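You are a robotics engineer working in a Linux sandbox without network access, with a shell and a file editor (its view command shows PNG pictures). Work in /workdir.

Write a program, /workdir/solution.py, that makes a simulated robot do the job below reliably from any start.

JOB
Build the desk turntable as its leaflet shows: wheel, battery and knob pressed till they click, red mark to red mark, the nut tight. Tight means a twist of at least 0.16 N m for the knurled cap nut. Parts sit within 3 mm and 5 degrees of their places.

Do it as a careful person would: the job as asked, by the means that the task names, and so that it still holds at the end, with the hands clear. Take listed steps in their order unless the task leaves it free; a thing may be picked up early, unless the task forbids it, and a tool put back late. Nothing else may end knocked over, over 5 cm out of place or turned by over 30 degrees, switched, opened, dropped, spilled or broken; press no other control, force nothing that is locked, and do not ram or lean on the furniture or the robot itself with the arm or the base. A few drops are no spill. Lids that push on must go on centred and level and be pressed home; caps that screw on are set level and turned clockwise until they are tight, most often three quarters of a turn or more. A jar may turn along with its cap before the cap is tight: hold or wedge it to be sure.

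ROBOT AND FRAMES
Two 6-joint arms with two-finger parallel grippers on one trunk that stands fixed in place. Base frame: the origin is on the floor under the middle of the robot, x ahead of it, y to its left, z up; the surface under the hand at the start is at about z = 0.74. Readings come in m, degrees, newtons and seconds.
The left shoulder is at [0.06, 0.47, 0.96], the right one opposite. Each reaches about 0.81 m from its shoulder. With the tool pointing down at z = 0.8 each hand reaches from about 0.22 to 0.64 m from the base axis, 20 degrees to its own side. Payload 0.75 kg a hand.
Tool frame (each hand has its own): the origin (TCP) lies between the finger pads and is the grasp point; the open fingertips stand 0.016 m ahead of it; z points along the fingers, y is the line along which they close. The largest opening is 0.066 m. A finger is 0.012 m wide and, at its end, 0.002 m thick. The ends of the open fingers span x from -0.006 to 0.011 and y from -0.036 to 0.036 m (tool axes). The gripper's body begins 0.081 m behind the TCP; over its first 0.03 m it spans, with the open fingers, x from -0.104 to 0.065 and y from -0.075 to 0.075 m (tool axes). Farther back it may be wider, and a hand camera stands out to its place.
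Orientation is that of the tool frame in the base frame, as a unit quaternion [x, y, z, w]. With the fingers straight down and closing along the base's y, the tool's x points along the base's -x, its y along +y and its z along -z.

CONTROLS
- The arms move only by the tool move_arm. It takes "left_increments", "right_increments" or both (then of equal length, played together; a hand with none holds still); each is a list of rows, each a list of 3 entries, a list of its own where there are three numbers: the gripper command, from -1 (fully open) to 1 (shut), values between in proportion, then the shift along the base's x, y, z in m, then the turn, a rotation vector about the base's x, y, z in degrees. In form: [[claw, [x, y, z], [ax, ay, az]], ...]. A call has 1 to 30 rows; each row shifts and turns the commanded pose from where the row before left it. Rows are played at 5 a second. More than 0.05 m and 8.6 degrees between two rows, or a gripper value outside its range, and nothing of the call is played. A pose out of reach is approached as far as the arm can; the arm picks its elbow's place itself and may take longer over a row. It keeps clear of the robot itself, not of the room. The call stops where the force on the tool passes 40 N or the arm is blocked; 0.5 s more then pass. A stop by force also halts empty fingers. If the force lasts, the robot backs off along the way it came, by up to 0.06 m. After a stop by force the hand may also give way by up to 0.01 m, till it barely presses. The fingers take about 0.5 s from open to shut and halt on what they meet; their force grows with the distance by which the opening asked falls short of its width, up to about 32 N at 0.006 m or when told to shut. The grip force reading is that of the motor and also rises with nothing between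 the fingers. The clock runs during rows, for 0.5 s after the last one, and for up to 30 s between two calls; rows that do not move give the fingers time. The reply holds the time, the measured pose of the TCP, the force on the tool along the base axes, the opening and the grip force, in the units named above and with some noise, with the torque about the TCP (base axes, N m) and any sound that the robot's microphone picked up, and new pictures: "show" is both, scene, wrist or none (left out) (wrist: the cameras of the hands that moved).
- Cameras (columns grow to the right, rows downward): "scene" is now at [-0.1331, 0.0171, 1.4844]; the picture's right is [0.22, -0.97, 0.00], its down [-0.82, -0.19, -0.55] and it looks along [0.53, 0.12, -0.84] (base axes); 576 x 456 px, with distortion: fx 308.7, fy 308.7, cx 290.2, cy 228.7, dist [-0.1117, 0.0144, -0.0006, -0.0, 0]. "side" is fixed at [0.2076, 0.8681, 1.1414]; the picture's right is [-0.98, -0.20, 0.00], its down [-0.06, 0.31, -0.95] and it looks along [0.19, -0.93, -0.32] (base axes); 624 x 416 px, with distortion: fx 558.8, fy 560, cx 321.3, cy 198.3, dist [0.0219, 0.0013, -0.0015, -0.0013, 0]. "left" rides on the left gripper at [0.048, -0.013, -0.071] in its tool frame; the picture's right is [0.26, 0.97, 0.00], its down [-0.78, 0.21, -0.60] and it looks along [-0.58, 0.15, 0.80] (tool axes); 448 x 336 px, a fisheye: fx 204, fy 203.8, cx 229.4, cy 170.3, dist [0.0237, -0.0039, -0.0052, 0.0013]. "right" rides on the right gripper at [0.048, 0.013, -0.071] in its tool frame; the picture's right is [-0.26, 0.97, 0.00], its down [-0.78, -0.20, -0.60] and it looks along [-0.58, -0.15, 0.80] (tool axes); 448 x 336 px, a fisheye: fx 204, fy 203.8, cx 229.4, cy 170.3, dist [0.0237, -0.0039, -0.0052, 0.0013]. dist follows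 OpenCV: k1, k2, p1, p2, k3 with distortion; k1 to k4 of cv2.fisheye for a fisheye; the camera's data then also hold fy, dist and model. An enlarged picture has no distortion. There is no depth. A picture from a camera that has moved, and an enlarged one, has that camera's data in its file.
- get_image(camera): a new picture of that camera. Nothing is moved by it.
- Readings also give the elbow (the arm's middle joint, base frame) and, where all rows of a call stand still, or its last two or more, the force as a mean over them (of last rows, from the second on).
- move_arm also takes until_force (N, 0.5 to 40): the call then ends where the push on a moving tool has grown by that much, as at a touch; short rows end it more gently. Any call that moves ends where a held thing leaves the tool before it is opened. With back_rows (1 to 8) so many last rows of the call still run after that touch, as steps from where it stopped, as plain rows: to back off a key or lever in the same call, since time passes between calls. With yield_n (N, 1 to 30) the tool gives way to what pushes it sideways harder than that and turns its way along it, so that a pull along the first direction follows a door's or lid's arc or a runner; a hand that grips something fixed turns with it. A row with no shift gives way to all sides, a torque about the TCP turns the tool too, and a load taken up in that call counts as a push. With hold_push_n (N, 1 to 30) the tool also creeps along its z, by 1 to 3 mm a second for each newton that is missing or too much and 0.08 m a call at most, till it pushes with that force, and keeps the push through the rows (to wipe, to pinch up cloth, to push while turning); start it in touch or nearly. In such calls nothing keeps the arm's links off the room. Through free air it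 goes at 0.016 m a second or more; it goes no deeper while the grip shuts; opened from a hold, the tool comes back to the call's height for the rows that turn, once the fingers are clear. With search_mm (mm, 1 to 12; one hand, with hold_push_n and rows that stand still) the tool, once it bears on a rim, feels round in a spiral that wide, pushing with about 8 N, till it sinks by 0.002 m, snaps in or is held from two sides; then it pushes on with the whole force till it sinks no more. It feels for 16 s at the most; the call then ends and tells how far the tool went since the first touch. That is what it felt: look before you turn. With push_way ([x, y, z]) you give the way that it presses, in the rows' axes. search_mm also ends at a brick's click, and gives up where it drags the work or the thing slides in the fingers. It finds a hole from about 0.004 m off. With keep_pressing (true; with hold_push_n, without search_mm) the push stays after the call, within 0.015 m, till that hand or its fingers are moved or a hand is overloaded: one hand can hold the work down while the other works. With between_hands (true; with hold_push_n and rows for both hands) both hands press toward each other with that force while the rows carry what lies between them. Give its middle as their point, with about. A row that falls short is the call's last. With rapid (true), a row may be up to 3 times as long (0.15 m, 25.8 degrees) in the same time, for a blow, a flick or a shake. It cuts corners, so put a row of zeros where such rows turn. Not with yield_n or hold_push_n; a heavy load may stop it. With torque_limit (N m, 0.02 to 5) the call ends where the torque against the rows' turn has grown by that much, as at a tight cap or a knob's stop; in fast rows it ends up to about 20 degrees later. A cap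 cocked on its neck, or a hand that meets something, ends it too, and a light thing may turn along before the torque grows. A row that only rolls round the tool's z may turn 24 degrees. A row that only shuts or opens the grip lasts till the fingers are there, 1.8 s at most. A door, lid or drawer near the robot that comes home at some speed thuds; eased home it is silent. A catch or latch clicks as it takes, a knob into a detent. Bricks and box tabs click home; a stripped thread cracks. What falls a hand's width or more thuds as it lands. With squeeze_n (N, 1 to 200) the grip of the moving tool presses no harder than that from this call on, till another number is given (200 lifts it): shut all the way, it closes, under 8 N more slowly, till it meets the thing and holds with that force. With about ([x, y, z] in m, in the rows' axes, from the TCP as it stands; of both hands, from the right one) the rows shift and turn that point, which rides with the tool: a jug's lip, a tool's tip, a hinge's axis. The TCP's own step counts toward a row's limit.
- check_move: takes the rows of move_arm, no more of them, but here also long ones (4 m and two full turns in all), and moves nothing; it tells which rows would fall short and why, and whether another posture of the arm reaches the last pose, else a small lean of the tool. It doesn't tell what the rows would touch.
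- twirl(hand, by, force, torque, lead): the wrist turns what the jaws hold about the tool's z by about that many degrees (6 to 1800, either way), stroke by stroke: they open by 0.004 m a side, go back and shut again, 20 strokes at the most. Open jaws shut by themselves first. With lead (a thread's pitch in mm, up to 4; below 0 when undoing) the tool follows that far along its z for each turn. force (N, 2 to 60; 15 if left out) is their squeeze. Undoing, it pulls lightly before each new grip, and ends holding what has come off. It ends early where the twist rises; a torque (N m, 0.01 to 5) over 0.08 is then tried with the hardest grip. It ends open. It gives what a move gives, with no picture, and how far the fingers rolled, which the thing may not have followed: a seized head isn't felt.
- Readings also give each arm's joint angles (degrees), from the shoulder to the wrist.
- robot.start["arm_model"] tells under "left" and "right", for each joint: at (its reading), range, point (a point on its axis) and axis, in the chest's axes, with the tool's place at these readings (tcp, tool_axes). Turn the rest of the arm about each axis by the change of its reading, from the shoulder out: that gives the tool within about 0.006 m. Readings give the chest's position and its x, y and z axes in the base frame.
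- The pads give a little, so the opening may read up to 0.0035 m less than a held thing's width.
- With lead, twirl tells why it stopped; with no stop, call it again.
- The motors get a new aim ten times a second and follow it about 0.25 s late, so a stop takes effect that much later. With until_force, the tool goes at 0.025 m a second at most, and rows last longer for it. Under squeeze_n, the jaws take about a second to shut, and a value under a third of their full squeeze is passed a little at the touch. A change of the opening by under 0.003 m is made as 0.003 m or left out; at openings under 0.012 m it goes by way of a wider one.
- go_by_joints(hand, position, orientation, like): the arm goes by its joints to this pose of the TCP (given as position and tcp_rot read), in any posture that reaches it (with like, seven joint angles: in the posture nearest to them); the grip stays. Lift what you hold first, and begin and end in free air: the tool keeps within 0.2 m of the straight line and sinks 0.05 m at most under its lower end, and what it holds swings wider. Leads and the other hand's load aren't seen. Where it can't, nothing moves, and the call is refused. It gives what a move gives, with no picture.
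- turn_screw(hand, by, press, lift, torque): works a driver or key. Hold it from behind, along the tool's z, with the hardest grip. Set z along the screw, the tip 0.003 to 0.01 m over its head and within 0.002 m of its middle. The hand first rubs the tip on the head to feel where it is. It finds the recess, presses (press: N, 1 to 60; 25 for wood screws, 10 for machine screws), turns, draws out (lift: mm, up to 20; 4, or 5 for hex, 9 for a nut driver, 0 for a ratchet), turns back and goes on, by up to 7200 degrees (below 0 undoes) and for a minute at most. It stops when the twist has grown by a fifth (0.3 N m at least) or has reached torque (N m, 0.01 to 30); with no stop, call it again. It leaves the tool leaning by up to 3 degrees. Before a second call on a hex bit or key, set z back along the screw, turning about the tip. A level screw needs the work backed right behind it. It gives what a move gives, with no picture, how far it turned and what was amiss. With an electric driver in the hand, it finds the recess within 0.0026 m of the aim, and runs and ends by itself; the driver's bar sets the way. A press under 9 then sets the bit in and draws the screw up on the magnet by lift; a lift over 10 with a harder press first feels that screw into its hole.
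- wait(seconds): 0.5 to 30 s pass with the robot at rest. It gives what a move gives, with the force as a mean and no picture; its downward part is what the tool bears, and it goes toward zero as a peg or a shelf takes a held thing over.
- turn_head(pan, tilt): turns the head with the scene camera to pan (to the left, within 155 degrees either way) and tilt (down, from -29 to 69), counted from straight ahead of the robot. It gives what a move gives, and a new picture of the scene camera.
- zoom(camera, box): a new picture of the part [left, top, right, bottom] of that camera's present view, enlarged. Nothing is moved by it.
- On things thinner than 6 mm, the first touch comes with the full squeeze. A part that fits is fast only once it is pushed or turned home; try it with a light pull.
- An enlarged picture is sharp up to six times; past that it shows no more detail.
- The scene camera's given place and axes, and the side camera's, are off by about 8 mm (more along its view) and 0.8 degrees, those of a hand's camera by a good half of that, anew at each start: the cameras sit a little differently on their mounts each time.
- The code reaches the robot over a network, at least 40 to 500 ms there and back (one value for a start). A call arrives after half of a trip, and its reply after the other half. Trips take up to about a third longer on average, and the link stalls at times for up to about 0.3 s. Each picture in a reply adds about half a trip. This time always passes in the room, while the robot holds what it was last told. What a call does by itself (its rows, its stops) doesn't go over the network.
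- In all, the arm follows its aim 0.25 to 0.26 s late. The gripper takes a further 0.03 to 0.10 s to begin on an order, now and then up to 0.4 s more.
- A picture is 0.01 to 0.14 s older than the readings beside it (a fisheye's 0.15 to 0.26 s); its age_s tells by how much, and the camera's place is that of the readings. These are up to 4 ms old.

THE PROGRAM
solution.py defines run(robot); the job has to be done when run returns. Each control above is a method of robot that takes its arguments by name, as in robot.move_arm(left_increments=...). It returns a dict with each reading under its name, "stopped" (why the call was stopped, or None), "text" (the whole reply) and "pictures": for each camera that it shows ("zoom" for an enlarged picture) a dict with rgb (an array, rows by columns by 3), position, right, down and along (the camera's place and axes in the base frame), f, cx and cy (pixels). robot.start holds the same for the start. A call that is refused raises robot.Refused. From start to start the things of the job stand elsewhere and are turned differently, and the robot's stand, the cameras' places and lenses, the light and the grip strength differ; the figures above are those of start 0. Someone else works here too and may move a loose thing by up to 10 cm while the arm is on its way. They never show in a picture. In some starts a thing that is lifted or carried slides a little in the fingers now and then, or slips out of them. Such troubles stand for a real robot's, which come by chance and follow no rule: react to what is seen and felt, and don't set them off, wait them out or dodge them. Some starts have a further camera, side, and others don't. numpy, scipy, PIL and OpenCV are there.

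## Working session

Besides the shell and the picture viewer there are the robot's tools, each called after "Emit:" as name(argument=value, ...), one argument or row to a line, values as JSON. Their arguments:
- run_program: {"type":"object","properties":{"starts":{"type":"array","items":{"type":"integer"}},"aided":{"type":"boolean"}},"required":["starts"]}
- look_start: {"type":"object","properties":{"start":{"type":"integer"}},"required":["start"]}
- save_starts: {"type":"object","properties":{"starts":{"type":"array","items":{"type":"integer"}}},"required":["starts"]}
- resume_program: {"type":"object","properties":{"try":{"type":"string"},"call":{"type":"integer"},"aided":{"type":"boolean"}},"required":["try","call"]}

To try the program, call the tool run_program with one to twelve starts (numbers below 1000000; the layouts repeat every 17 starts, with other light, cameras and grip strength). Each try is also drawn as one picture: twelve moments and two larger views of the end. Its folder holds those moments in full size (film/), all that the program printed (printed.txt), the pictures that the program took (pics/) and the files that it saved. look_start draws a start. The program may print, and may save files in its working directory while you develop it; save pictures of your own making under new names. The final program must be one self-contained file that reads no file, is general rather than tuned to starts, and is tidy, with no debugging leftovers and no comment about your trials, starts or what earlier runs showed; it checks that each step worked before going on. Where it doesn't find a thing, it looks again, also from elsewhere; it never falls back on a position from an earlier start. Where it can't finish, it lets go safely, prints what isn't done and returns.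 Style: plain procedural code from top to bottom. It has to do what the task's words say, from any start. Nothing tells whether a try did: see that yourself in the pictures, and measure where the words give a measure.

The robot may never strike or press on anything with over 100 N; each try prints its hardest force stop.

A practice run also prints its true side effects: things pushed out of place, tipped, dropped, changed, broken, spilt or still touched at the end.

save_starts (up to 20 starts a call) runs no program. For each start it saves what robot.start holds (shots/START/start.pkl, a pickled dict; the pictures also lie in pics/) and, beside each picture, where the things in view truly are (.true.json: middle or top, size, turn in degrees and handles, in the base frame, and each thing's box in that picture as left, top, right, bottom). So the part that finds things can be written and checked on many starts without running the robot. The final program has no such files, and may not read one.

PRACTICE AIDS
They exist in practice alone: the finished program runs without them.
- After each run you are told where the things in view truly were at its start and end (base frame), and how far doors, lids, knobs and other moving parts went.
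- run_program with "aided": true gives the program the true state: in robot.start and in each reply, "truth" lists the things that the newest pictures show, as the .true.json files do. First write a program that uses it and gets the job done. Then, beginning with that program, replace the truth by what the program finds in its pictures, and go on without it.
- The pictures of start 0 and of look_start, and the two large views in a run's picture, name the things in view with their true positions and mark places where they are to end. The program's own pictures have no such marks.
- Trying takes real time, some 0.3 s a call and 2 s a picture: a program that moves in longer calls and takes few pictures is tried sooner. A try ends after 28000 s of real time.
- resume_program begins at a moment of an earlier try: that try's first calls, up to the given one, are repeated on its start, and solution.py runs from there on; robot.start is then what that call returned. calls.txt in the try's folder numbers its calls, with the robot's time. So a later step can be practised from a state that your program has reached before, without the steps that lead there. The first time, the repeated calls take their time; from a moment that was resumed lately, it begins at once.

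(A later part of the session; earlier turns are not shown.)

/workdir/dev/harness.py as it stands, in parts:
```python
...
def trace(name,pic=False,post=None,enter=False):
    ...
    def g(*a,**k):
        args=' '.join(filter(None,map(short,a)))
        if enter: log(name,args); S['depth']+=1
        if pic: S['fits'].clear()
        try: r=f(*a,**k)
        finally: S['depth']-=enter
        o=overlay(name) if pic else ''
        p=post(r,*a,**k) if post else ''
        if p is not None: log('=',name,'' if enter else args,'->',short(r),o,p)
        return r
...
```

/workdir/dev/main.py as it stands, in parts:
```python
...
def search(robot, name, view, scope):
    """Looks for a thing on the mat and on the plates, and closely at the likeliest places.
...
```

Emit:
run_program(
  starts=[0,2,3,5,7,8,10,11,14,16],
  aided=true,
)

```text
start 0: the program ran to its end; ended at 1115 s after 722 calls; force stops 0; side effects: none; picture: runs/017_start0/film.png
truly, at the start (base frame, m): turntable base middle [0.54, 0.07, 0.781], turned -92.0 degrees; roller middle [0.498, 0.353, 0.752], turned -3.0 degrees; roller middle [0.425, 0.349, 0.752], turned 26.0 degrees; roller middle [0.439, 0.22, 0.753], turned 10.0 degrees; brass bearing middle [0.367, 0.147, 0.754], turned -140.0 degrees; stepper motor middle [0.395, 0.082, 0.76], turned -71.0 degrees; dotted platter middle [0.503, -0.162, 0.755], turned -92.0 degrees; wheel guard middle [0.373, -0.143, 0.768], turned -143.0 degrees; drive wheel middle [0.315, -0.06, 0.747], turned 167.0 degrees; knurled cap nut middle [0.288, -0.01, 0.748], turned 14.0 degrees; battery pack middle [0.385, 0.009, 0.751], turned -29.0 degrees; speed knob middle [0.303, 0.171, 0.75], turned 161.0 degrees; white plug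 middle [0.346, -0.329, 0.746], turned 0.0 degrees; white plug middle [0.3, -0.329, 0.746], turned 0.0 degrees; green plug middle [0.405, -0.329, 0.745], turned 0.0 degrees; green plug middle [0.451, -0.329, 0.745], turned 0.0 degrees
truly, at the end (base frame, m): turntable base middle [0.407, 0.088, 0.781], turned -84.0 degrees; roller middle [0.397, 0.181, 0.77], turned -84.0 degrees; roller middle [0.449, 0.112, 0.77], turned -24.0 degrees; roller middle [0.362, 0.103, 0.77], turned 36.0 degrees; brass bearing middle [0.337, 0.298, 0.754], turned -119.0 degrees; stepper motor middle [0.411, 0.047, 0.768], turned 6.0 degrees; dotted platter middle [0.503, -0.162, 0.755], turned -92.0 degrees; wheel guard middle [0.373, -0.143, 0.768], turned -143.0 degrees; drive wheel middle [0.315, -0.06, 0.747], turned 167.0 degrees; knurled cap nut middle [0.288, -0.01, 0.748], turned 14.0 degrees; battery pack middle [0.306, -0.191, 0.755], turned -59.0 degrees; speed knob middle [0.303, 0.171, 0.75], turned 161.0 degrees; white lead middle [0.323, -0.444, 0.743]; blue plug middle [0.3, -0.584, 0.745], turned 0.0 degrees; blue plug middle [0.346, -0.584, 0.745], turned 0.0 degrees; red plug middle [0.405, -0.584, 0.746], turned 0.0 degrees
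Not done: the motor is not fitted; the bearing is not fitted; the wheel is not fitted; the platter is not fitted; the nut is not fitted; the guard is not fitted; the knob is not fitted; the battery is not fitted.
done 3 cpu 159 calls 722 t 1114.7 real 1202

start 2: the program ran to its end; ended at 661 s after 342 calls; force stops 0; side effects: none; picture: runs/017_start2/film.png
truly, at the start (base frame, m): turntable base middle [0.534, -0.006, 0.781], turned -105.0 degrees; roller middle [0.337, 0.104, 0.752], turned 78.0 degrees; roller middle [0.295, 0.096, 0.752], turned -108.0 degrees; roller middle [0.54, 0.245, 0.752], turned 138.0 degrees; brass bearing middle [0.374, 0.176, 0.754], turned 161.0 degrees; stepper motor middle [0.311, 0.219, 0.76], turned 100.0 degrees; dotted platter middle [0.576, -0.264, 0.755], turned -81.0 degrees; wheel guard middle [0.339, -0.088, 0.768], turned -102.0 degrees; drive wheel middle [0.35, 0.035, 0.747], turned 95.0 degrees; knurled cap nut middle [0.3, -0.258, 0.748], turned -19.0 degrees; battery pack middle [0.444, -0.285, 0.751], turned 27.0 degrees; speed knob middle [0.379, -0.163, 0.75], turned -127.0 degrees; green plug middle [0.405, -0.429, 0.745], turned 0.0 degrees; green plug middle [0.451, -0.429, 0.745], turned 0.0 degrees; white plug middle [0.346, -0.429, 0.746], turned 0.0 degrees; white plug middle [0.3, -0.429, 0.746], turned 0.0 degrees
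truly, at the end (base frame, m): turntable base middle [0.36, -0.126, 0.781], turned -102.0 degrees; roller middle [0.407, -0.116, 0.77], turned 138.0 degrees; roller middle [0.381, -0.033, 0.77], turned -102.0 degrees; roller middle [0.322, -0.097, 0.77], turned -162.0 degrees; brass bearing middle [0.37, -0.082, 0.769], turned -178.0 degrees; stepper motor middle [0.351, -0.165, 0.768], turned -12.0 degrees; dotted platter middle [0.37, -0.082, 0.797], turned -34.0 degrees; wheel guard middle [0.643, -0.153, 0.768], turned -59.0 degrees; drive wheel middle [0.351, -0.165, 0.786], turned 78.0 degrees; knurled cap nut middle [0.37, -0.082, 0.827], turned 147.0 degrees; battery pack middle [0.444, -0.285, 0.751], turned 27.0 degrees; speed knob middle [0.34, -0.308, 0.75], turned -111.0 degrees; laser module middle [0.458, 0.52, 0.761], turned -90.0 degrees; copper heat sink middle [0.458, 0.45, 0.757], turned -84.0 degrees; roller holder middle [0.525, 0.201, 0.756], turned -90.0 degrees; laser window middle [0.523, 0.5, 0.747], turned -90.0 degrees
EXC TypeError("install.<locals>.<lambda>() got an unexpected keyword argument 'least'")
done 7 cpu 50 calls 342 t 660.5 real 754

start 3: the program ran to its end; ended at 699 s after 376 calls; force stops 2, the hardest at 40 N; side effects: none; picture: runs/017_start3/film.png
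truly, at the start (base frame, m): turntable base middle [0.493, 0.116, 0.781], turned -92.0 degrees; roller middle [0.273, 0.14, 0.752], turned 128.0 degrees; roller middle [0.34, 0.108, 0.752], turned -111.0 degrees; roller middle [0.349, 0.27, 0.764], turned -52.0 degrees; brass bearing middle [0.35, 0.39, 0.754], turned -129.0 degrees; stepper motor middle [0.359, -0.001, 0.76], turned -82.0 degrees; dotted platter middle [0.447, -0.149, 0.755], turned 161.0 degrees; wheel guard middle [0.325, 0.048, 0.768], turned -90.0 degrees; drive wheel middle [0.245, 0.207, 0.747], turned -145.0 degrees; knurled cap nut middle [0.269, -0.017, 0.748], turned 116.0 degrees; battery pack middle [0.302, -0.151, 0.751], turned 116.0 degrees; speed knob middle [0.262, -0.086, 0.75], turned 27.0 degrees; green plug middle [0.355, -0.279, 0.745], turned 0.0 degrees; white plug middle [0.296, -0.279, 0.746], turned 0.0 degrees; green plug middle [0.401, -0.279, 0.745], turned 0.0 degrees; white plug middle [0.25, -0.279, 0.746], turned 0.0 degrees
truly, at the end (base frame, m): turntable base middle [0.377, 0.117, 0.781], turned -77.0 degrees; roller middle [0.355, 0.208, 0.77], turned 103.0 degrees; roller middle [0.414, 0.146, 0.77], turned -16.0 degrees; roller middle [0.33, 0.126, 0.77], turned 44.0 degrees; brass bearing middle [0.366, 0.16, 0.769], turned -153.0 degrees; stepper motor middle [0.386, 0.077, 0.768], turned -166.0 degrees; dotted platter middle [0.366, 0.16, 0.797], turned 135.0 degrees; wheel guard middle [0.272, 0.366, 0.768], turned -121.0 degrees; drive wheel middle [0.386, 0.077, 0.786], turned 156.0 degrees; knurled cap nut middle [0.366, 0.16, 0.827], turned -40.0 degrees; battery pack middle [0.302, -0.151, 0.751], turned 116.0 degrees; speed knob middle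 [0.262, -0.086, 0.75], turned 27.0 degrees; roller holder middle [0.389, 0.299, 0.756], turned -85.0 degrees; blue plug middle [0.296, -0.534, 0.745], turned 0.0 degrees; red plug middle [0.355, -0.534, 0.746], turned 0.0 degrees; blue plug middle [0.25, -0.534, 0.745], turned 0.0 degrees
EXC TypeError("install.<locals>.<lambda>() got an unexpected keyword argument 'least'")
done 7 cpu 41 calls 376 t 698.5 real 784

start 5: the program ran to its end; ended at 1003 s after 603 calls; force stops 0; side effects: none; picture: runs/017_start5/film.png
truly, at the start (base frame, m): turntable base middle [0.517, 0.01, 0.781], turned -92.0 degrees; roller middle [0.369, 0.088, 0.752], turned -62.0 degrees; roller middle [0.628, -0.086, 0.752], turned -71.0 degrees; roller middle [0.561, 0.242, 0.752], turned 54.0 degrees; brass bearing middle [0.328, 0.219, 0.754], turned 115.0 degrees; stepper motor middle [0.644, -0.017, 0.76], turned 141.0 degrees; dotted platter middle [0.579, -0.27, 0.755], turned -167.0 degrees; wheel guard middle [0.328, -0.097, 0.768], turned -57.0 degrees; drive wheel middle [0.316, 0.118, 0.747], turned -159.0 degrees; knurled cap nut middle [0.307, 0.038, 0.748], turned 54.0 degrees; battery pack middle [0.351, -0.29, 0.751], turned 104.0 degrees; speed knob middle [0.329, -0.213, 0.75], turned 28.0 degrees; roller holder middle [0.523, 0.185, 0.756], turned -90.0 degrees; copper heat sink middle [0.458, 0.45, 0.757], turned -84.0 degrees
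truly, at the end (base frame, m): turntable base middle [0.391, -0.125, 0.781], turned -88.0 degrees; roller middle [0.387, -0.03, 0.77], turned -88.0 degrees; roller middle [0.347, -0.106, 0.77], turned 31.0 degrees; roller middle [0.434, -0.104, 0.77], turned 152.0 degrees; brass bearing middle [0.389, -0.079, 0.769], turned 165.0 degrees; stepper motor middle [0.392, -0.165, 0.768], turned -88.0 degrees; dotted platter middle [0.389, -0.08, 0.797], turned -134.0 degrees; wheel guard middle [0.636, -0.155, 0.768], turned -60.0 degrees; drive wheel middle [0.392, -0.165, 0.786], turned 144.0 degrees; knurled cap nut middle [0.389, -0.08, 0.827], turned -68.0 degrees; battery pack middle [0.351, -0.29, 0.751], turned 104.0 degrees; speed knob middle [0.431, -0.312, 0.75], turned 14.0 degrees; roller holder middle [0.523, 0.185, 0.756], turned -90.0 degrees; laser module middle [0.458, 0.52, 0.761], turned -90.0 degrees; copper heat sink middle [0.458, 0.45, 0.757], turned -84.0 degrees; laser window middle [0.523, 0.5, 0.747], turned -90.0 degrees
EXC TypeError("install.<locals>.<lambda>() got an unexpected keyword argument 'least'")
done 7 cpu 55 calls 603 t 1002.2 real 1116

start 7: the program ran to its end; ended at 961 s after 548 calls; force stops 0; side effects: none; picture: runs/017_start7/film.png
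truly, at the start (base frame, m): turntable base middle [0.523, -0.015, 0.781], turned -90.0 degrees; roller middle [0.351, 0.059, 0.752], turned 175.0 degrees; roller middle [0.637, 0.11, 0.752], turned -12.0 degrees; roller middle [0.433, 0.226, 0.752], turned 32.0 degrees; brass bearing middle [0.321, 0.169, 0.754], turned -29.0 degrees; stepper motor middle [0.295, 0.049, 0.76], turned 33.0 degrees; dotted platter middle [0.526, -0.237, 0.755], turned 98.0 degrees; wheel guard middle [0.321, -0.032, 0.768], turned 36.0 degrees; drive wheel middle [0.375, 0.083, 0.747], turned 10.0 degrees; knurled cap nut middle [0.393, -0.049, 0.748], turned 64.0 degrees; battery pack middle [0.311, -0.347, 0.751], turned -171.0 degrees; speed knob middle [0.381, -0.232, 0.75], turned 90.0 degrees; roller holder middle [0.501, 0.182, 0.756], turned -87.0 degrees; white plug middle [0.3, -0.429, 0.746], turned 0.0 degrees; white plug middle [0.346, -0.429, 0.746], turned 0.0 degrees; copper heat sink middle [0.458, 0.45, 0.757], turned -84.0 degrees
truly, at the end (base frame, m): turntable base middle [0.364, 0.001, 0.781], turned -60.0 degrees; roller middle [0.317, 0.083, 0.77], turned 120.0 degrees; roller middle [0.392, 0.04, 0.77], turned 0.0 degrees; roller middle [0.317, -0.003, 0.77], turned 60.0 degrees; brass bearing middle [0.342, 0.04, 0.769], turned -33.0 degrees; stepper motor middle [0.384, -0.034, 0.768], turned 30.0 degrees; dotted platter middle [0.342, 0.04, 0.797], turned 145.0 degrees; wheel guard middle [0.311, -0.211, 0.768], turned -60.0 degrees; drive wheel middle [0.384, -0.034, 0.786], turned -4.0 degrees; knurled cap nut middle [0.342, 0.04, 0.827], turned -20.0 degrees; battery pack middle [0.311, -0.347, 0.751], turned -171.0 degrees; speed knob middle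 [0.381, -0.232, 0.75], turned 90.0 degrees; roller holder middle [0.501, 0.182, 0.756], turned -87.0 degrees; white lead middle [0.323, -0.544, 0.743]; white plug middle [0.3, -0.429, 0.746], turned 0.0 degrees; white plug middle [0.346, -0.429, 0.746], turned 0.0 degrees
EXC TypeError("install.<locals>.<lambda>() got an unexpected keyword argument 'least'")
done 7 cpu 76 calls 548 t 960.5 real 1080

start 8: the program ran to its end; ended at 780 s after 474 calls; force stops 0; side effects: none; picture: runs/017_start8/film.png
truly, at the start (base frame, m): turntable base middle [0.544, -0.074, 0.781], turned -76.0 degrees; roller middle [0.36, 0.087, 0.752], turned -20.0 degrees; roller middle [0.382, 0.187, 0.752], turned -162.0 degrees; roller middle [0.608, 0.187, 0.752], turned 17.0 degrees; brass bearing middle [0.298, 0.164, 0.754], turned 25.0 degrees; stepper motor middle [0.379, -0.219, 0.76], turned -160.0 degrees; dotted platter middle [0.53, -0.316, 0.755], turned -167.0 degrees; wheel guard middle [0.367, -0.323, 0.768], turned 58.0 degrees; drive wheel middle [0.33, 0.108, 0.747], turned 134.0 degrees; knurled cap nut middle [0.343, 0.011, 0.748], turned 99.0 degrees; battery pack middle [0.383, -0.06, 0.751], turned 166.0 degrees; speed knob middle [0.383, -0.128, 0.75], turned -41.0 degrees; roller holder middle [0.523, 0.135, 0.756], turned -90.0 degrees; white plug middle [0.346, -0.479, 0.746], turned 0.0 degrees; white plug middle [0.3, -0.479, 0.746], turned 0.0 degrees; green plug middle [0.405, -0.479, 0.745], turned 0.0 degrees
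truly, at the end (base frame, m): turntable base middle [0.415, -0.1, 0.781], turned -43.0 degrees; roller middle [0.345, -0.036, 0.77], turned -43.0 degrees; roller middle [0.43, -0.055, 0.77], turned 17.0 degrees; roller middle [0.371, -0.119, 0.77], turned 77.0 degrees; brass bearing middle [0.381, -0.069, 0.769], turned 78.0 degrees; stepper motor middle [0.444, -0.127, 0.768], turned -133.0 degrees; dotted platter middle [0.381, -0.07, 0.797], turned -151.0 degrees; wheel guard middle [0.367, -0.323, 0.768], turned 58.0 degrees; drive wheel middle [0.444, -0.127, 0.786], turned 108.0 degrees; knurled cap nut middle [0.382, -0.069, 0.827], turned -174.0 degrees; battery pack middle [0.294, 0.055, 0.755], turned -60.0 degrees; speed knob middle [0.289, -0.276, 0.75], turned -9.0 degrees; roller holder middle [0.523, 0.135, 0.756], turned -90.0 degrees; laser module middle [0.458, 0.47, 0.761], turned -90.0 degrees; copper heat sink middle [0.458, 0.4, 0.757], turned -84.0 degrees; laser window middle [0.523, 0.45, 0.747], turned -90.0 degrees
EXC TypeError("install.<locals>.<lambda>() got an unexpected keyword argument 'least'")
done 7 cpu 51 calls 474 t 779.6 real 888

start 10: the program ran to its end; ended at 699 s after 368 calls; force stops 0; side effects: none; picture: runs/017_start10/film.png
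truly, at the start (base frame, m): turntable base middle [0.556, -0.02, 0.781], turned -88.0 degrees; roller middle [0.369, 0.202, 0.752], turned 79.0 degrees; roller middle [0.431, 0.194, 0.752], turned 90.0 degrees; roller middle [0.346, 0.063, 0.752], turned 177.0 degrees; brass bearing middle [0.28, 0.19, 0.754], turned -93.0 degrees; stepper motor middle [0.535, 0.241, 0.76], turned -61.0 degrees; dotted platter middle [0.54, -0.269, 0.755], turned -141.0 degrees; wheel guard middle [0.353, -0.173, 0.768], turned 54.0 degrees; drive wheel middle [0.399, 0.128, 0.747], turned 134.0 degrees; knurled cap nut middle [0.411, -0.014, 0.748], turned -10.0 degrees; battery pack middle [0.394, -0.256, 0.751], turned -164.0 degrees; speed knob middle [0.444, -0.094, 0.75], turned 74.0 degrees; white plug middle [0.346, -0.429, 0.746], turned 0.0 degrees; white plug middle [0.3, -0.429, 0.746], turned 0.0 degrees; green plug middle [0.405, -0.429, 0.745], turned 0.0 degrees; green plug middle [0.451, -0.429, 0.745], turned 0.0 degrees
truly, at the end (base frame, m): turntable base middle [0.339, -0.048, 0.781], turned -76.0 degrees; roller middle [0.377, -0.019, 0.77], turned 164.0 degrees; roller middle [0.292, -0.04, 0.77], turned 44.0 degrees; roller middle [0.317, 0.044, 0.77], turned 104.0 degrees; brass bearing middle [0.328, -0.005, 0.769], turned -59.0 degrees; stepper motor middle [0.348, -0.088, 0.768], turned -76.0 degrees; dotted platter middle [0.328, -0.005, 0.797], turned -110.0 degrees; wheel guard middle [0.324, -0.291, 0.768], turned -60.0 degrees; drive wheel middle [0.348, -0.088, 0.786], turned 153.0 degrees; knurled cap nut middle [0.328, -0.005, 0.827], turned -179.0 degrees; battery pack middle [0.394, -0.256, 0.751], turned -164.0 degrees; speed knob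 middle [0.279, -0.258, 0.75], turned 175.0 degrees; roller holder middle [0.535, 0.175, 0.756], turned -90.0 degrees; laser module middle [0.458, 0.52, 0.761], turned -90.0 degrees; copper heat sink middle [0.458, 0.45, 0.757], turned -84.0 degrees; laser window middle [0.523, 0.5, 0.747], turned -90.0 degrees
EXC TypeError("install.<locals>.<lambda>() got an unexpected keyword argument 'least'")
done 7 cpu 50 calls 368 t 698.6 real 794

start 11: the program ran to its end; ended at 902 s after 557 calls; force stops 0; side effects: none; picture: runs/017_start11/film.png
truly, at the start (base frame, m): turntable base middle [0.56, -0.001, 0.781], turned -83.0 degrees; roller middle [0.66, 0.229, 0.751], turned 49.0 degrees; roller middle [0.317, 0.052, 0.752], turned 121.0 degrees; roller middle [0.331, 0.254, 0.752], turned 121.0 degrees; brass bearing middle [0.371, 0.198, 0.754], turned -178.0 degrees; stepper motor middle [0.392, -0.026, 0.76], turned 177.0 degrees; dotted platter middle [0.556, -0.26, 0.755], turned -98.0 degrees; wheel guard middle [0.416, -0.32, 0.768], turned -51.0 degrees; drive wheel middle [0.35, 0.15, 0.747], turned -5.0 degrees; knurled cap nut middle [0.439, 0.015, 0.748], turned -173.0 degrees; battery pack middle [0.302, -0.339, 0.751], turned -138.0 degrees; speed knob middle [0.385, -0.223, 0.75], turned -57.0 degrees; roller holder middle [0.531, 0.195, 0.756], turned -98.0 degrees; white plug middle [0.346, -0.429, 0.746], turned 0.0 degrees; green plug middle [0.405, -0.429, 0.745], turned 0.0 degrees; green plug middle [0.451, -0.429, 0.745], turned 0.0 degrees
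truly, at the end (base frame, m): turntable base middle [0.382, 0.001, 0.781], turned -56.0 degrees; roller middle [0.335, -0.007, 0.77], turned 64.0 degrees; roller middle [0.329, 0.08, 0.77], turned 124.0 degrees; roller middle [0.407, 0.042, 0.77], turned -176.0 degrees; brass bearing middle [0.357, 0.038, 0.769], turned -160.0 degrees; stepper motor middle [0.405, -0.032, 0.768], turned 124.0 degrees; dotted platter middle [0.357, 0.038, 0.797], turned -40.0 degrees; wheel guard middle [0.416, -0.32, 0.768], turned -51.0 degrees; drive wheel middle [0.405, -0.032, 0.786], turned 11.0 degrees; knurled cap nut middle [0.357, 0.039, 0.827], turned 35.0 degrees; battery pack middle [0.302, -0.339, 0.751], turned -138.0 degrees; speed knob middle [0.385, -0.223, 0.75], turned -57.0 degrees; roller holder middle [0.531, 0.195, 0.756], turned -98.0 degrees; white plug middle [0.3, -0.429, 0.746], turned 0.0 degrees; white lead middle [0.323, -0.544, 0.743]; white plug middle [0.346, -0.429, 0.746], turned 0.0 degrees
EXC TypeError("install.<locals>.<lambda>() got an unexpected keyword argument 'least'")
done 7 cpu 61 calls 557 t 902.1 real 1001

start 14: the program ran to its end; ended at 1016 s after 516 calls; force stops 0; side effects: none; picture: runs/017_start14/film.png
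truly, at the start (base frame, m): turntable base middle [0.548, -0.017, 0.781], turned 76.0 degrees; roller middle [0.567, 0.248, 0.752], turned -123.0 degrees; roller middle [0.306, 0.104, 0.752], turned -148.0 degrees; roller middle [0.405, 0.185, 0.752], turned -100.0 degrees; brass bearing middle [0.313, 0.219, 0.754], turned -89.0 degrees; stepper motor middle [0.441, -0.233, 0.76], turned -85.0 degrees; dotted platter middle [0.59, -0.314, 0.755], turned 0.0 degrees; wheel guard middle [0.379, -0.167, 0.768], turned -86.0 degrees; drive wheel middle [0.377, 0.054, 0.747], turned 65.0 degrees; knurled cap nut middle [0.353, -0.252, 0.748], turned 175.0 degrees; battery pack middle [0.459, -0.316, 0.751], turned 111.0 degrees; speed knob middle [0.288, -0.006, 0.75], turned -20.0 degrees; roller holder middle [0.523, 0.185, 0.756], turned -90.0 degrees; green plug middle [0.405, -0.429, 0.745], turned 0.0 degrees; white plug middle [0.346, -0.429, 0.746], turned 0.0 degrees; green plug middle [0.451, -0.429, 0.745], turned 0.0 degrees
truly, at the end (base frame, m): turntable base middle [0.366, 0.018, 0.781], turned 74.0 degrees; roller middle [0.319, 0.01, 0.77], turned 134.0 degrees; roller middle [0.339, -0.073, 0.77], turned -106.0 degrees; roller middle [0.402, -0.014, 0.77], turned -166.0 degrees; brass bearing middle [0.353, -0.025, 0.769], turned -29.0 degrees; stepper motor middle [0.377, 0.056, 0.768], turned -16.0 degrees; dotted platter middle [0.557, -0.21, 0.755], turned 43.0 degrees; wheel guard middle [0.379, -0.167, 0.768], turned -86.0 degrees; drive wheel middle [0.377, 0.056, 0.786], turned 66.0 degrees; knurled cap nut middle [0.353, -0.252, 0.748], turned 175.0 degrees; battery pack middle [0.459, -0.316, 0.751], turned 111.0 degrees; speed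 knob middle [0.442, 0.243, 0.75], turned 8.0 degrees; white plug middle [0.3, -0.429, 0.746], turned 0.0 degrees; white lead middle [0.323, -0.544, 0.743]; white plug middle [0.346, -0.429, 0.746], turned 0.0 degrees; green plug middle [0.405, -0.429, 0.745], turned 0.0 degrees
Not done: the platter is not fitted; the nut is not fitted; the guard is not fitted; the knob is not fitted; the battery is not fitted.
done 6 cpu 44 calls 516 t 1015.6 real 1022

start 16: the program ran to its end; ended at 754 s after 457 calls; force stops 0; side effects: none; picture: runs/017_start16/film.png
truly, at the start (base frame, m): turntable base middle [0.536, -0.021, 0.781], turned -86.0 degrees; roller middle [0.33, -0.054, 0.752], turned 31.0 degrees; roller middle [0.341, 0.228, 0.752], turned 90.0 degrees; roller middle [0.36, 0.077, 0.752], turned -29.0 degrees; brass bearing middle [0.333, 0.008, 0.754], turned -22.0 degrees; stepper motor middle [0.293, 0.088, 0.76], turned 42.0 degrees; dotted platter middle [0.525, -0.303, 0.755], turned -174.0 degrees; wheel guard middle [0.409, -0.094, 0.768], turned -177.0 degrees; drive wheel middle [0.389, 0.215, 0.747], turned 48.0 degrees; knurled cap nut middle [0.414, 0.069, 0.748], turned -44.0 degrees; battery pack middle [0.414, -0.197, 0.751], turned 7.0 degrees; speed knob middle [0.358, -0.128, 0.75], turned 85.0 degrees; roller holder middle [0.523, 0.185, 0.756], turned -90.0 degrees; copper heat sink middle [0.458, 0.45, 0.757], turned -84.0 degrees; laser module middle [0.458, 0.52, 0.761], turned -90.0 degrees; laser window middle [0.523, 0.5, 0.747], turned -90.0 degrees
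truly, at the end (base frame, m): turntable base middle [0.351, -0.127, 0.781], turned -79.0 degrees; roller middle [0.334, -0.034, 0.77], turned 101.0 degrees; roller middle [0.306, -0.115, 0.77], turned 41.0 degrees; roller middle [0.39, -0.099, 0.77], turned -19.0 degrees; brass bearing middle [0.343, -0.083, 0.769], turned -19.0 degrees; stepper motor middle [0.359, -0.166, 0.768], turned 11.0 degrees; dotted platter middle [0.343, -0.082, 0.797], turned 180.0 degrees; wheel guard middle [0.306, 0.169, 0.768], turned 149.0 degrees; drive wheel middle [0.359, -0.166, 0.786], turned 120.0 degrees; knurled cap nut middle [0.343, -0.082, 0.827], turned 84.0 degrees; battery pack middle [0.288, -0.313, 0.755], turned 0.0 degrees; speed knob middle [0.359, -0.311, 0.75], turned 86.0 degrees; laser module middle [0.458, 0.52, 0.761], turned -90.0 degrees; copper heat sink middle [0.458, 0.45, 0.757], turned -84.0 degrees; roller holder middle [0.523, 0.185, 0.756], turned -90.0 degrees; laser window middle [0.523, 0.5, 0.747], turned -90.0 degrees
EXC TypeError("install.<locals>.<lambda>() got an unexpected keyword argument 'least'")
done 7 cpu 54 calls 457 t 752.9 real 855
```

```bash
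cd /workdir; sed -i "s/p=post(r,\*a,\*\*k) if post else ''/p=post(r,*a) if post else ''/" dev/harness.py; W=150 ./lg 017_start0 0 9999 'survey|<<|^[0-9]+ advance .|check_seat|pull_base .|make_room .|put_aside .|insert ->|insert $' | sed -E 's/<[^>]*>//2' | sed -n 14,50p
```

```text
183 pull_base <400.0,90.0,739.3 t0.0 y-92>
197 survey missing []
197 advance roller 1 0
210 insert -> <390.7,176.5,778.7 t0.6 y96> 
215 check_seat 0 -> (<390.8,179.8,769.6 t89.9 y-169> True) [[0.77]] [ 0.2 0.1 0.9 0.2 0. -0.2]
219 survey missing []
219 advance roller 3 1
234 insert -> <444.7,109.0,779.2 t0.1 y156> 
239 check_seat 1 -> (<442.7,110.5,769.2 t89.8 y-82> True) [[0.76]] [ 0.8 0.1 0.3 -0.2 -0.4 -0.8]
243 survey missing []
243 advance roller 2 2
256 insert -> <355.5,101.6,779.8 t23.6 y-144> 
261 check_seat 2 -> (<356.7,102.1,769.1 t89.8 y-133> True) [[0.88]] [ 0.3 -0.1 0.2 -0.2 0.3 -0.5]
265 survey missing []
265 advance motor 3
280 insert -> <407.3,46.3,775.4 t0.3 y-175> 
285 check_seat 3 -> (<405.1,46.8,744.9 t3.7 y-84> False) [[0.78]] [-0.3 0.8 -2.1 1.4 3.2 0.3]
290 survey missing []
290 make_room motor <40.3,0.0,7.5 t0.0 y0>
297 survey missing []
297 make_room motor <40.3,0.0,7.5 t0.0 y0>
306 survey missing ['motor']
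311 survey missing []
311 make_room motor <40.3,0.0,7.5 t0.0 y0>
320 survey missing ['motor']
325 survey missing ['motor']
351 survey missing ['motor']
358 survey missing ['motor']
380 advance motor 3
391 survey missing ['motor']
397 survey missing ['motor']
426 survey missing ['motor']
433 survey missing ['motor']
463 survey missing ['motor']
470 survey missing ['motor']
497 survey missing ['motor']
504 survey missing ['motor']
```

```bash
cd /workdir && W=170 ./lg 017_start0 272 300; ./mo 4 0.9 runs/017_start0/ov/0285_check_seat.jpg runs/017_start0/ov/029[0-9]_inspect.jpg $(ls runs/017_start0/ov/03[0-9][0-9]_inspect.jpg | head -2)
```

```text
272 travel err[-1.6 0.8 -3.7 0.2 0.2 0.2] F[ 0.2 -1. 1.1]
272 mount 3
272 insert 3
273 find_held [[0.77]] [ 2.5 0. 28.6] z[ -0.5 -0.2 -57.3] w26.9
274 find_base <40.3,0.0,7.5 t0.0 y0> -> . [[0.79]] <401.1,86.2,739.3 t0.2 y-84>
275 glide err[-0.9 1.5 -2.6 0.1 0.1 0.3] F[-0.6 0.5 2.8]
276 glide err[ 0.1 -0.3 1.6 0.1 0.1 -0.3] F[-6.4 6.8 -1.4]
277 glide err[-0.2 0.7 -2. 0. -0.2 0.3] F[ 3.2 -3.7 -1.7]
278 glide err[-0.6 0.1 0.7 0.1 0.1 0.1] F[-4.5 7.1 -1.3]
278 settle err[-0.6 0.1 0.7 0.1 0.1 0.1] F[-4.5 7.1 -1.3]
279 glide err[-0.2 0.4 0.2 -0.1 -0.2 -0.2] F[-4.8 7.2 5.5]
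280 glide err[-0.2 0.1 0.3 -0.1 -0.1 -0.2] F[-7.2 8. 2.4]
280 insert -> <407.3,46.3,775.4 t0.3 y-175> 
282 press 4 err[-0.1 0.1 0.4 -0.2 -0.1 0.1] F[-1.7 3. -2. ]
283 set_jaws 41.00 4 w40.7
284 glide err[-0. -0.4 -2. 0.3 0.2 -0. ] F[-0.8 0.6 -4. ]
285 find_base <40.3,0.0,7.5 t0.0 y0> -> . [[0.67]] <401.4,86.1,739.5 t0.3 y-84>
285 check_seat 3 -> (<405.1,46.8,744.9 t3.7 y-84> False) [[0.78]] [-0.3 0.8 -2.1 1.4 3.2 0.3]
285 mount 
285 advance 
286 glide err[ 0.1 0.2 -1.6 -0. -0.1 -0.2] F[-1.5 0.6 -3.5]
290 survey missing []
290 plan motor 
290 make_room motor <40.3,0.0,7.5 t0.0 y0>
291 travel err[-0.9 -0.6 -0.5 0.1 -0.1 -0.1] F[1.3 0.7 2.1]
292 inspect motor [[0.79, 0.42]] None
292 make_room 
293 glide err[-1.1 -0.3 -2.2 0. -0.1 0. ] F[-1.4 -1.3 -4.5]
297 survey missing []
297 plan motor 
297 make_room motor <40.3,0.0,7.5 t0.0 y0>
298 travel err[-1.3 -1.9 -2.4 -0.2 0. -0. ] F[1.6 1.5 2.4]
299 inspect motor [[0.83, 0.37]] None
299 make_room 
300 glide err[-2. -1.3 -3. 0. 0. 0. ] F[-0.4 -0.9 -3.8]
```

View /workdir/v/a.png

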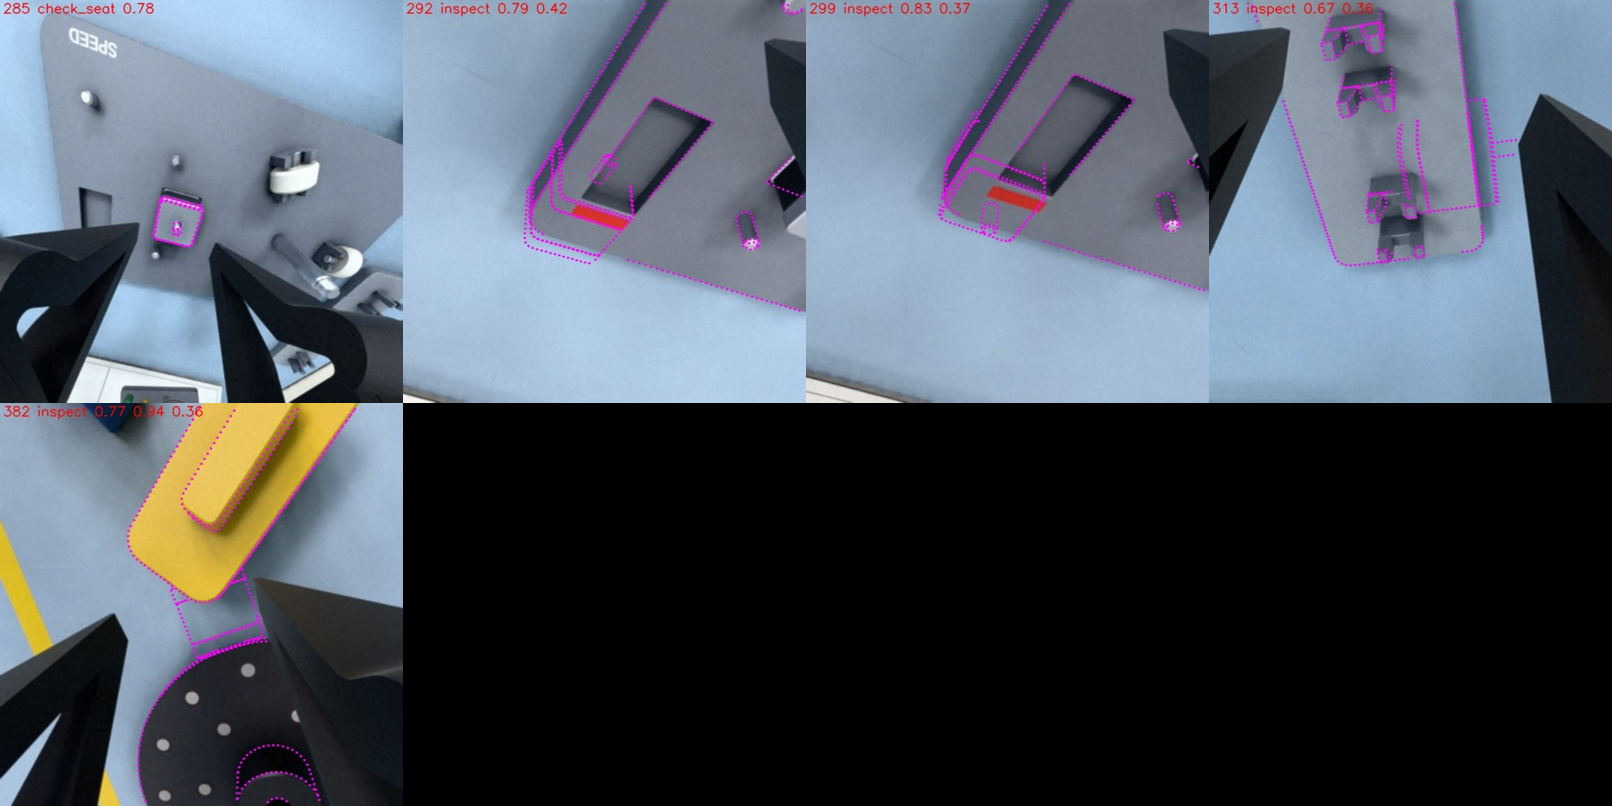

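```bash
cd /workdir && cat > st.py <<'E'
import re,glob,sys,numpy as np,collections
np.set_printoptions(precision=2,suppress=True,linewidth=200)
I=collections.defaultdict(list); C=collections.defaultdict(list); Hd=collections.defaultdict(list); P=collections.defaultdict(list); B=[]
K=['roller']*3+'motor bearing wheel platter nut guard knob battery'.split()
for f in sorted(sum([glob.glob(f'runs/{p}*/log.txt') for p in sys.argv[1:]],[])):
    part=None; n=0
    for l in open(f):
        if m:=re.search(r'\] +advance (\w+)',l): part=m[1]
        if m:=re.search(r'= inspect \w+ (\w+).*\[\[(.*)\]\] (\S+)',l): I[m[1]].append(float(m[2].split(',')[-1])*(-1 if m[3]=='None' else 1))
        if m:=re.search(r'= check_seat \w+ (\d+) .*(True|False)\) \[\[(.*?)\]\] \[(.*)\]',l): C[K[int(m[1])]].append([float(m[3].split(',')[-1]),*map(float,m[4].split())])
        if m:=re.search(r'= find_held .*\[\[(.*?)\]\]',l): Hd[part].append(float(m[1])); n+=1
        if m:=re.search(r'= find_base .*\[\[(.*?)\]\]',l): B.append(float(m[1].split(',')[-1]))
        if re.search(r'\] +insert ',l): n=0
        if re.search(r'= insert ',l): P[part].append(n if '<' in l else -n)
print('inspect'); [print(' ',k,len(v),np.sort(v)[:8],np.median(v)) for k,v in I.items()]
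print('held'); [print(' ',k,len(v),np.sort(v)[:6],np.median(v)) for k,v in Hd.items()]
print('base',np.sort(B)[:10],np.median(B))
print('seat')
for k,v in C.items():
    v=np.array(v); print(' ',k,len(v),'q',v[:,0].min(),'xy',np.sort(np.hypot(v[:,1],v[:,2]))[-3:],'z',np.percentile(v[:,3],[0,10,50,90,100]),'ang',np.sort(np.linalg.norm(v[:,4:],axis=1))[-3:])
print('pecks'); [print(' ',k,dict(sorted(collections.Counter(v).items()))) for k,v in P.items()]
E
python3 st.py 015 017
```

```text
inspect
  guard 14 [0.74 0.74 0.83 0.85 0.86 0.87 0.87 0.88] 0.875
  roller 82 [-0.2   0.56  0.59  0.63  0.63  0.65  0.66  0.66] 0.79
  base 17 [0.66 0.67 0.68 0.69 0.69 0.7  0.7  0.71] 0.73
  motor 38 [-0.42 -0.37 -0.36 -0.36 -0.04  0.69  0.72  0.72] 0.785
  bearing 19 [-0.2  -0.13  0.74  0.77  0.77  0.78  0.78  0.79] 0.79
  wheel 22 [0.7  0.8  0.8  0.8  0.81 0.81 0.81 0.82] 0.825
  platter 21 [0.82 0.89 0.9  0.9  0.9  0.9  0.91 0.91] 0.91
  nut 22 [0.75 0.76 0.77 0.78 0.79 0.8  0.8  0.8 ] 0.82
  battery 11 [0.66 0.69 0.7  0.73 0.75 0.76 0.77 0.79] 0.76
  knob 6 [0.78 0.8  0.82 0.83 0.84 0.88] 0.825
held
  guard 15 [0.61 0.67 0.69 0.7  0.73 0.76] 0.82
  roller 120 [0.31 0.38 0.66 0.68 0.69 0.71] 0.83
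  motor 63 [0.57 0.59 0.59 0.6  0.61 0.66] 0.73
  bearing 17 [0.79 0.83 0.83 0.83 0.83 0.83] 0.84
  wheel 31 [0.62 0.62 0.63 0.63 0.64 0.71] 0.75
  platter 31 [0.69 0.7  0.71 0.71 0.71 0.72] 0.76
  nut 55 [0.36 0.39 0.57 0.65 0.66 0.68] 0.77
  battery 7 [0.69 0.73 0.74 0.74 0.84 0.84] 0.74
  knob 6 [0.76 0.76 0.79 0.81 0.82 0.91] 0.8
base [0.   0.   0.   0.   0.   0.   0.   0.   0.57 0.58] 0.73
seat
  roller 85 q 0.58 xy [1.   1.1  1.14] z [-1.   -0.36  0.2   1.06  1.8 ] ang [2.38 2.5  2.58]
  motor 20 q 0.69 xy [2.16 2.33 3.2 ] z [-2.1  -1.51  0.2   1.01  1.2 ] ang [4.79 4.85 5.01]
  bearing 27 q 0.79 xy [0.81 1.   1.1 ] z [-1.1 -0.2  0.3  1.5  2.5] ang [1.22 1.28 2.45]
  wheel 13 q 0.79 xy [0.42 0.51 0.8 ] z [-0.2  -0.1   0.    0.38  0.5 ] ang [0.67 0.82 0.94]
  platter 12 q 0.87 xy [0.5  0.51 0.72] z [-0.9  -0.89 -0.6  -0.41 -0.1 ] ang [0.41 0.41 0.5 ]
  guard 3 q 0.87 xy [0.22 0.32 0.36] z [-0.5  -0.48 -0.4  -0.32 -0.3 ] ang [0.3  0.41 0.51]
pecks
  roller {-14: 3, -1: 1, 1: 42, 2: 2, 3: 1, 13: 1}
  motor {-14: 1, 1: 13, 2: 2, 3: 1, 4: 2, 5: 1, 6: 1}
  bearing {1: 14}
  wheel {1: 10, 2: 1, 5: 1, 6: 1}
  platter {-1: 8, 1: 11, 3: 1}
  nut {1: 12}
  guard {1: 2, 2: 1}
```

```bash
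cd /workdir && W=190 ./lg 017_start14 290 400 'survey|<<|^[0-9]+ (advance|pull_base|make_room|put_aside) .|check_seat|insert ->|insert $|plan|inspect' | head -30; echo; W=190 ./lg 017_start3 0 999 '<<' | head
```

```text
296 insert -> <347.0,-23.3,780.0 t7.4 y120> 
301 check_seat 4 -> (<346.9,-22.7,754.0 t1.2 y74> True) [[0.86]] [ 0.2 -0.5 -0. -1. -0.8 0. ]
305 survey missing []
305 plan wheel -> {hand=left width=30 pick=<377.7,235.2,760.6 t0.6 y149> put=<371.4,58.2,798.5 t0.3 y135> place=None cost=0.00} 
305 advance wheel 5
305 plan wheel None -> {hand=left width=30 pick=<377.7,235.2,760.6 t0.6 y149> put=<371.4,58.2,798.5 t0.3 y135> place=None cost=0.00} 
307 inspect wheel -> 1.82 [[0.86, 0.82]] <375.5,235.9,740.1 t0.6 y14>
319 insert -> <370.8,58.4,797.7 t0.4 y135> 
320 << move_arm None heard: snap
324 check_seat 5 -> (<369.2,59.6,778.2 t1.0 y74> True) [[0.79]] [-0.8 0. -0.2 -0.6 0.3 0. ]
326 check_seat 0 -> (<334.1,-70.1,769.1 t88.4 y-101> True) [[0.84]] [ 0.4 0.2 -0.5 -1.5 0.4 -0.6]
327 check_seat 1 -> (<312.3,13.2,769.7 t87.9 y-50> True) [[0.74]] [-0.1 -0. 0.6 -1.4 -1.3 -0.2]
328 check_seat 2 -> (<395.9,-9.4,769.6 t89.5 y-14> True) [[0.81]] [ 0.3 0.4 0. 0.1 -0.4 0.4]
329 check_seat 4 -> (<347.5,-22.6,754.3 t0.4 y74> True) [[0.86]] [ 0.1 -0.3 0.1 0.3 -0. 0. ]
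333 survey missing []
333 plan platter -> {hand=right width=36 pick=<587.5,-308.3,768.9 t7.3 y180> put=<347.8,-21.4,812.4 t7.6 y-120> place=None cost=0.07} 
333 advance platter 6
333 plan platter None -> {hand=right width=36 pick=<587.5,-308.3,768.9 t7.3 y180> put=<347.8,-21.4,812.4 t7.6 y-120> place=None cost=0.07} 
335 inspect platter -> 2.12 [[0.9]] <587.9,-307.3,740.7 t0.6 y-0>
342 insert 
346 survey missing ['platter']
346 put_aside right
356 survey missing []
356 plan platter -> {hand=right width=36 pick=<552.6,-204.7,768.7 t7.6 y-150> put=<347.8,-21.4,812.4 t7.6 y-120> place=None cost=0.08} 
356 advance platter 6
356 plan platter None -> {hand=right width=36 pick=<552.6,-204.7,768.7 t7.6 y-150> put=<347.8,-21.4,812.4 t7.6 y-120> place=None cost=0.08} 
358 inspect platter -> 2.24 [[0.91]] <552.7,-203.9,740.6 t0.5 y0>
365 insert 
369 survey missing ['platter']
369 put_aside right

204 << move_arm stopped in row 22 (left hand): the held thing the tool; 
226 << move_arm stopped in row 6 (left hand): the arm was blocked; 
227 << move_arm stopped in row 6 (left hand): the arm was blocked; 
228 << go_by_joints stopped (left hand): the force on the tool passed its limit at 40 N (the readings are from after the stop); 
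232 <<  row 2 (row 2: joint 2 at its end (1 is at the shoulder); short by 0.046 m and 5.0 degrees) | stops so far: 3, the hardest at 40 N
233 << move_arm stopped in row 8 (left hand): the force on the tool passed its limit at 40 N (the readings are from after the stop); 
235 << move_arm None stops so far: 4, the hardest at 40 N
236 << move_arm None stops so far: 4, the hardest at 40 N
237 << move_arm None stops so far: 4, the hardest at 40 N
238 << move_arm None stops so far: 4, the hardest at 40 N
```

```bash
cd /workdir && W=150 ./lg 017_start3 195 240; W=150 ./lg 017_start14 339 343; ./mo 4 0.9 runs/017_start14/ov/034[12]_*.jpg runs/017_start3/ov/019[5-9]_[if]*.jpg runs/017_start3/ov/02[0-3]?_[if]*.jpg
```

```text
196 survey missing []
196 plan motor -> {hand=left width=28 pick=<550.2,342.8,769.0 t0.0 y150> put=<393.3,79.2,776.6 t0.2 y-166> place=None cost=0.02} 
196 advance motor 3
196 pick motor <390.8,78.6,747.6 t0.2 y-76> None
196 plan motor None -> {hand=left width=28 pick=<550.2,342.8,769.0 t0.0 y150> put=<393.3,79.2,776.6 t0.2 y-166> place=None cost=0.02} 
197 travel err[-1.3 -0.4 -1.2 0.2 -0.1 0.2] F[ 1.9 -1.1 2.5]
198 inspect motor -> 0.09 [[0.82]] <548.6,343.9,740.2 t0.7 y60>
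199 glide err[-1.7 -0.9 -0.6 -0.1 0.1 -0. ] F[-8.4 2.7 1.6]
200 glide err[-0.6 -0.6 -0.3 0. -0.1 -0.2] F[-9.9 3.8 0.2]
200 settle err[-0.6 -0.6 -0.3 0. -0.1 -0.2] F[-9.9 3.8 0.2]
201 glide err[ 0.1 -0.5 -0.4 0.1 0. -0. ] F[-3.2 0.1 2.6]
201 settle err[ 0.1 -0.5 -0.4 0.1 0. -0. ] F[-3.2 0.1 2.6]
202 set_jaws 0 5 w26.8
202 pick -> {hand=left width=28 pick=<551.1,342.5,769.1 t0.7 y150> put=<393.3,79.2,776.6 t0.2 y-166> place=None cost=0.02 pose=<548.6,343.9,740.1 t0.7
203 glide err[-0.9 -0.1 -3.7 0. 0.3 -0.1] F[ 0.1 0.8 -5.4]
204 << move_arm stopped in row 22 (left hand): the held thing the tool; 
204 travel -> False err[-0.3 -0.3 51.5 0. -0.1 -0.1] F[-0.9 1.6 -0.1]
205 set_jaws 41.00 4 w40.8
206 glide err[ 2.3 -2.9 10.5 -1. -0.7 -0. ] F[-0.2 0.5 -3.8]
206 advance 
207 glide err[ 1.9 -2.9 5.3 -0.4 -0.3 0. ] F[-0.7 0.3 -3.9]
212 survey missing []
212 plan motor 
212 make_room motor <40.3,0.0,7.5 t0.0 y0>
213 travel err[-0.4 -0.3 -0.4 -0.1 -0.1 -0. ] F[0.3 1.3 2.1]
214 inspect motor -> 2.68 [[0.81, 0.72]] <369.6,-134.6,754.2 t89.9 y-20>
214 plan motor 
214 plan platter . -> {hand=left width=36 pick=<450.4,-142.9,770.6 t45.0 y122> put=<554.0,210.0,769.5 t45.0 y90> place=<554.0,204.0,740.0 t0.0 y0> cos
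214 advance platter 6 <381.2,117.7,740.1 t0.2 y-76> .
214 pick platter <370.6,161.4,781.5 t0.2 y-76> .
214 plan platter . -> {hand=left width=36 pick=<450.4,-142.9,770.6 t45.0 y122> put=<554.0,210.0,769.5 t45.0 y90> place=<554.0,204.0,740.0 t0.0 y0> cos
215 glide err[-1.3 -0.7 -1.6 -0.2 0.1 0. ] F[-0.4 -1. -4. ]
218 travel err[-2.1 0.9 -5.6 0.5 0.2 -0. ] F[-0.6 1.6 1.4]
219 inspect platter -> 2.22 [[0.82]] <455.5,-146.8,740.3 t0.2 y3>
220 glide err[-1.8 0.6 -4. 0.2 0.2 -0.1] F[-7.2 13.4 2.8]
221 glide err[-1.7 0.2 -2.4 0.2 0.5 -0.1] F[-3.8 5.3 -2.7]
222 glide err[ 1. -0.2 -0.3 -0.3 -0.3 0.4] F[ 0.8 -1.6 -3.1]
222 settle err[ 1. -0.2 -0.3 -0.3 -0.3 0.4] F[ 0.8 -1.6 -3.1]
223 glide err[-0.4 0.2 0.3 0.2 -0.1 0. ] F[-6.5 9.7 2.4]
223 settle err[-0.4 0.2 0.3 0.2 -0.1 0. ] F[-6.5 9.7 2.4]
224 set_jaws 0 5 w35.1
224 pick -> {hand=left width=36 pick=<452.2,-141.6,767.6 t45.2 y122> put=<554.0,210.0,769.5 t45.0 y90> place=<554.0,204.0,740.0 t0.0 y0> cost=7.74 pos
225 glide err[ -1.9 3.3 -10.9 0.8 0.4 -0.1] F[ 8.1 -14.8 -7.6]
226 << move_arm stopped in row 6 (left hand): the arm was blocked; 
226 travel -> False err[-113.4 -335.2 -23.6 7.5 2.1 31.2] F[-1.7 3.1 -1.2]
226 advance 
226 make_room 
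227 << move_arm stopped in row 6 (left hand): the arm was blocked; 
227 glide -> False err[ -3.8 6.1 -120. 3.4 2.3 -0. ] F[ 2.6 -5.7 -0.8]
228 << go_by_joints stopped (left hand): the force on the tool passed its limit at 40 N (the readings are from after the stop); 
231 survey missing ['platter']
231 put_aside left
232 <<  row 2 (row 2: joint 2 at its end (1 is at the shoulder); short by 0.046 m and 5.0 degrees) | stops so far: 3, the hardest at 40 N
233 << move_arm stopped in row 8 (left hand): the force on the tool passed its limit at 40 N (the readings are from after the stop); 
233 travel -> False err[ 13.7 -224.1 -29.4 5.5 2.5 48.7] F[ 1.4 -0.3 1.5]
233 set_down <530.0,210.0,740.0 t0.0 y0>
234 find_held [[0.74]] [11.7 0.5 25.5] z[-36.8 -1.5 -43.9] w34.6
235 << move_arm None stops so far: 4, the hardest at 40 N
236 << move_arm None stops so far: 4, the hardest at 40 N
236 glide err[ 0.3 -4.7 18.1 -0.9 -0.6 0.1] F[ 7. -2.8 -6.8]
237 << move_arm None stops so far: 4, the hardest at 40 N
237 set_jaws 49.00 4 w48.6
238 << move_arm None stops so far: 4, the hardest at 40 N
238 glide err[ 2.6 -6.1 22.6 -1.2 -0.5 0. ] F[ 0.9 -0.1 -3.8]
238 set_down 
238 put_aside 
239 << move_arm None stops so far: 4, the hardest at 40 N
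239 glide err[ 2.4 -5.8 21.4 -1.2 -0.7 0. ] F[-0.7 -1.4 -4.1]
240 << go_by_joints None stops so far: 4, the hardest at 40 N
339 glide err[-1.7 -0.5 -6.4 -0.1 0.6 -0. ] F[ 4.2 0.5 -6.7]
340 travel err[-2.1 -1.9 -3.7 -0.1 0. -0.2] F[1.4 0.9 0.9]
340 mount 6
340 insert 6
341 find_held [[0.74]] [ 4.4 0. 29.9] z[ -7.3 0.2 -56.8] w35.4
342 find_base <-45.0,0.0,41.3 t0.0 y0> [[0.0]] <359.4,21.1,739.9 t0.1 y75>
342 insert 
342 mount 
342 advance 
343 glide err[-2.3 -1.9 -7. -0.3 0.2 0.2] F[ 0.6 -0.1 -6.6]
```

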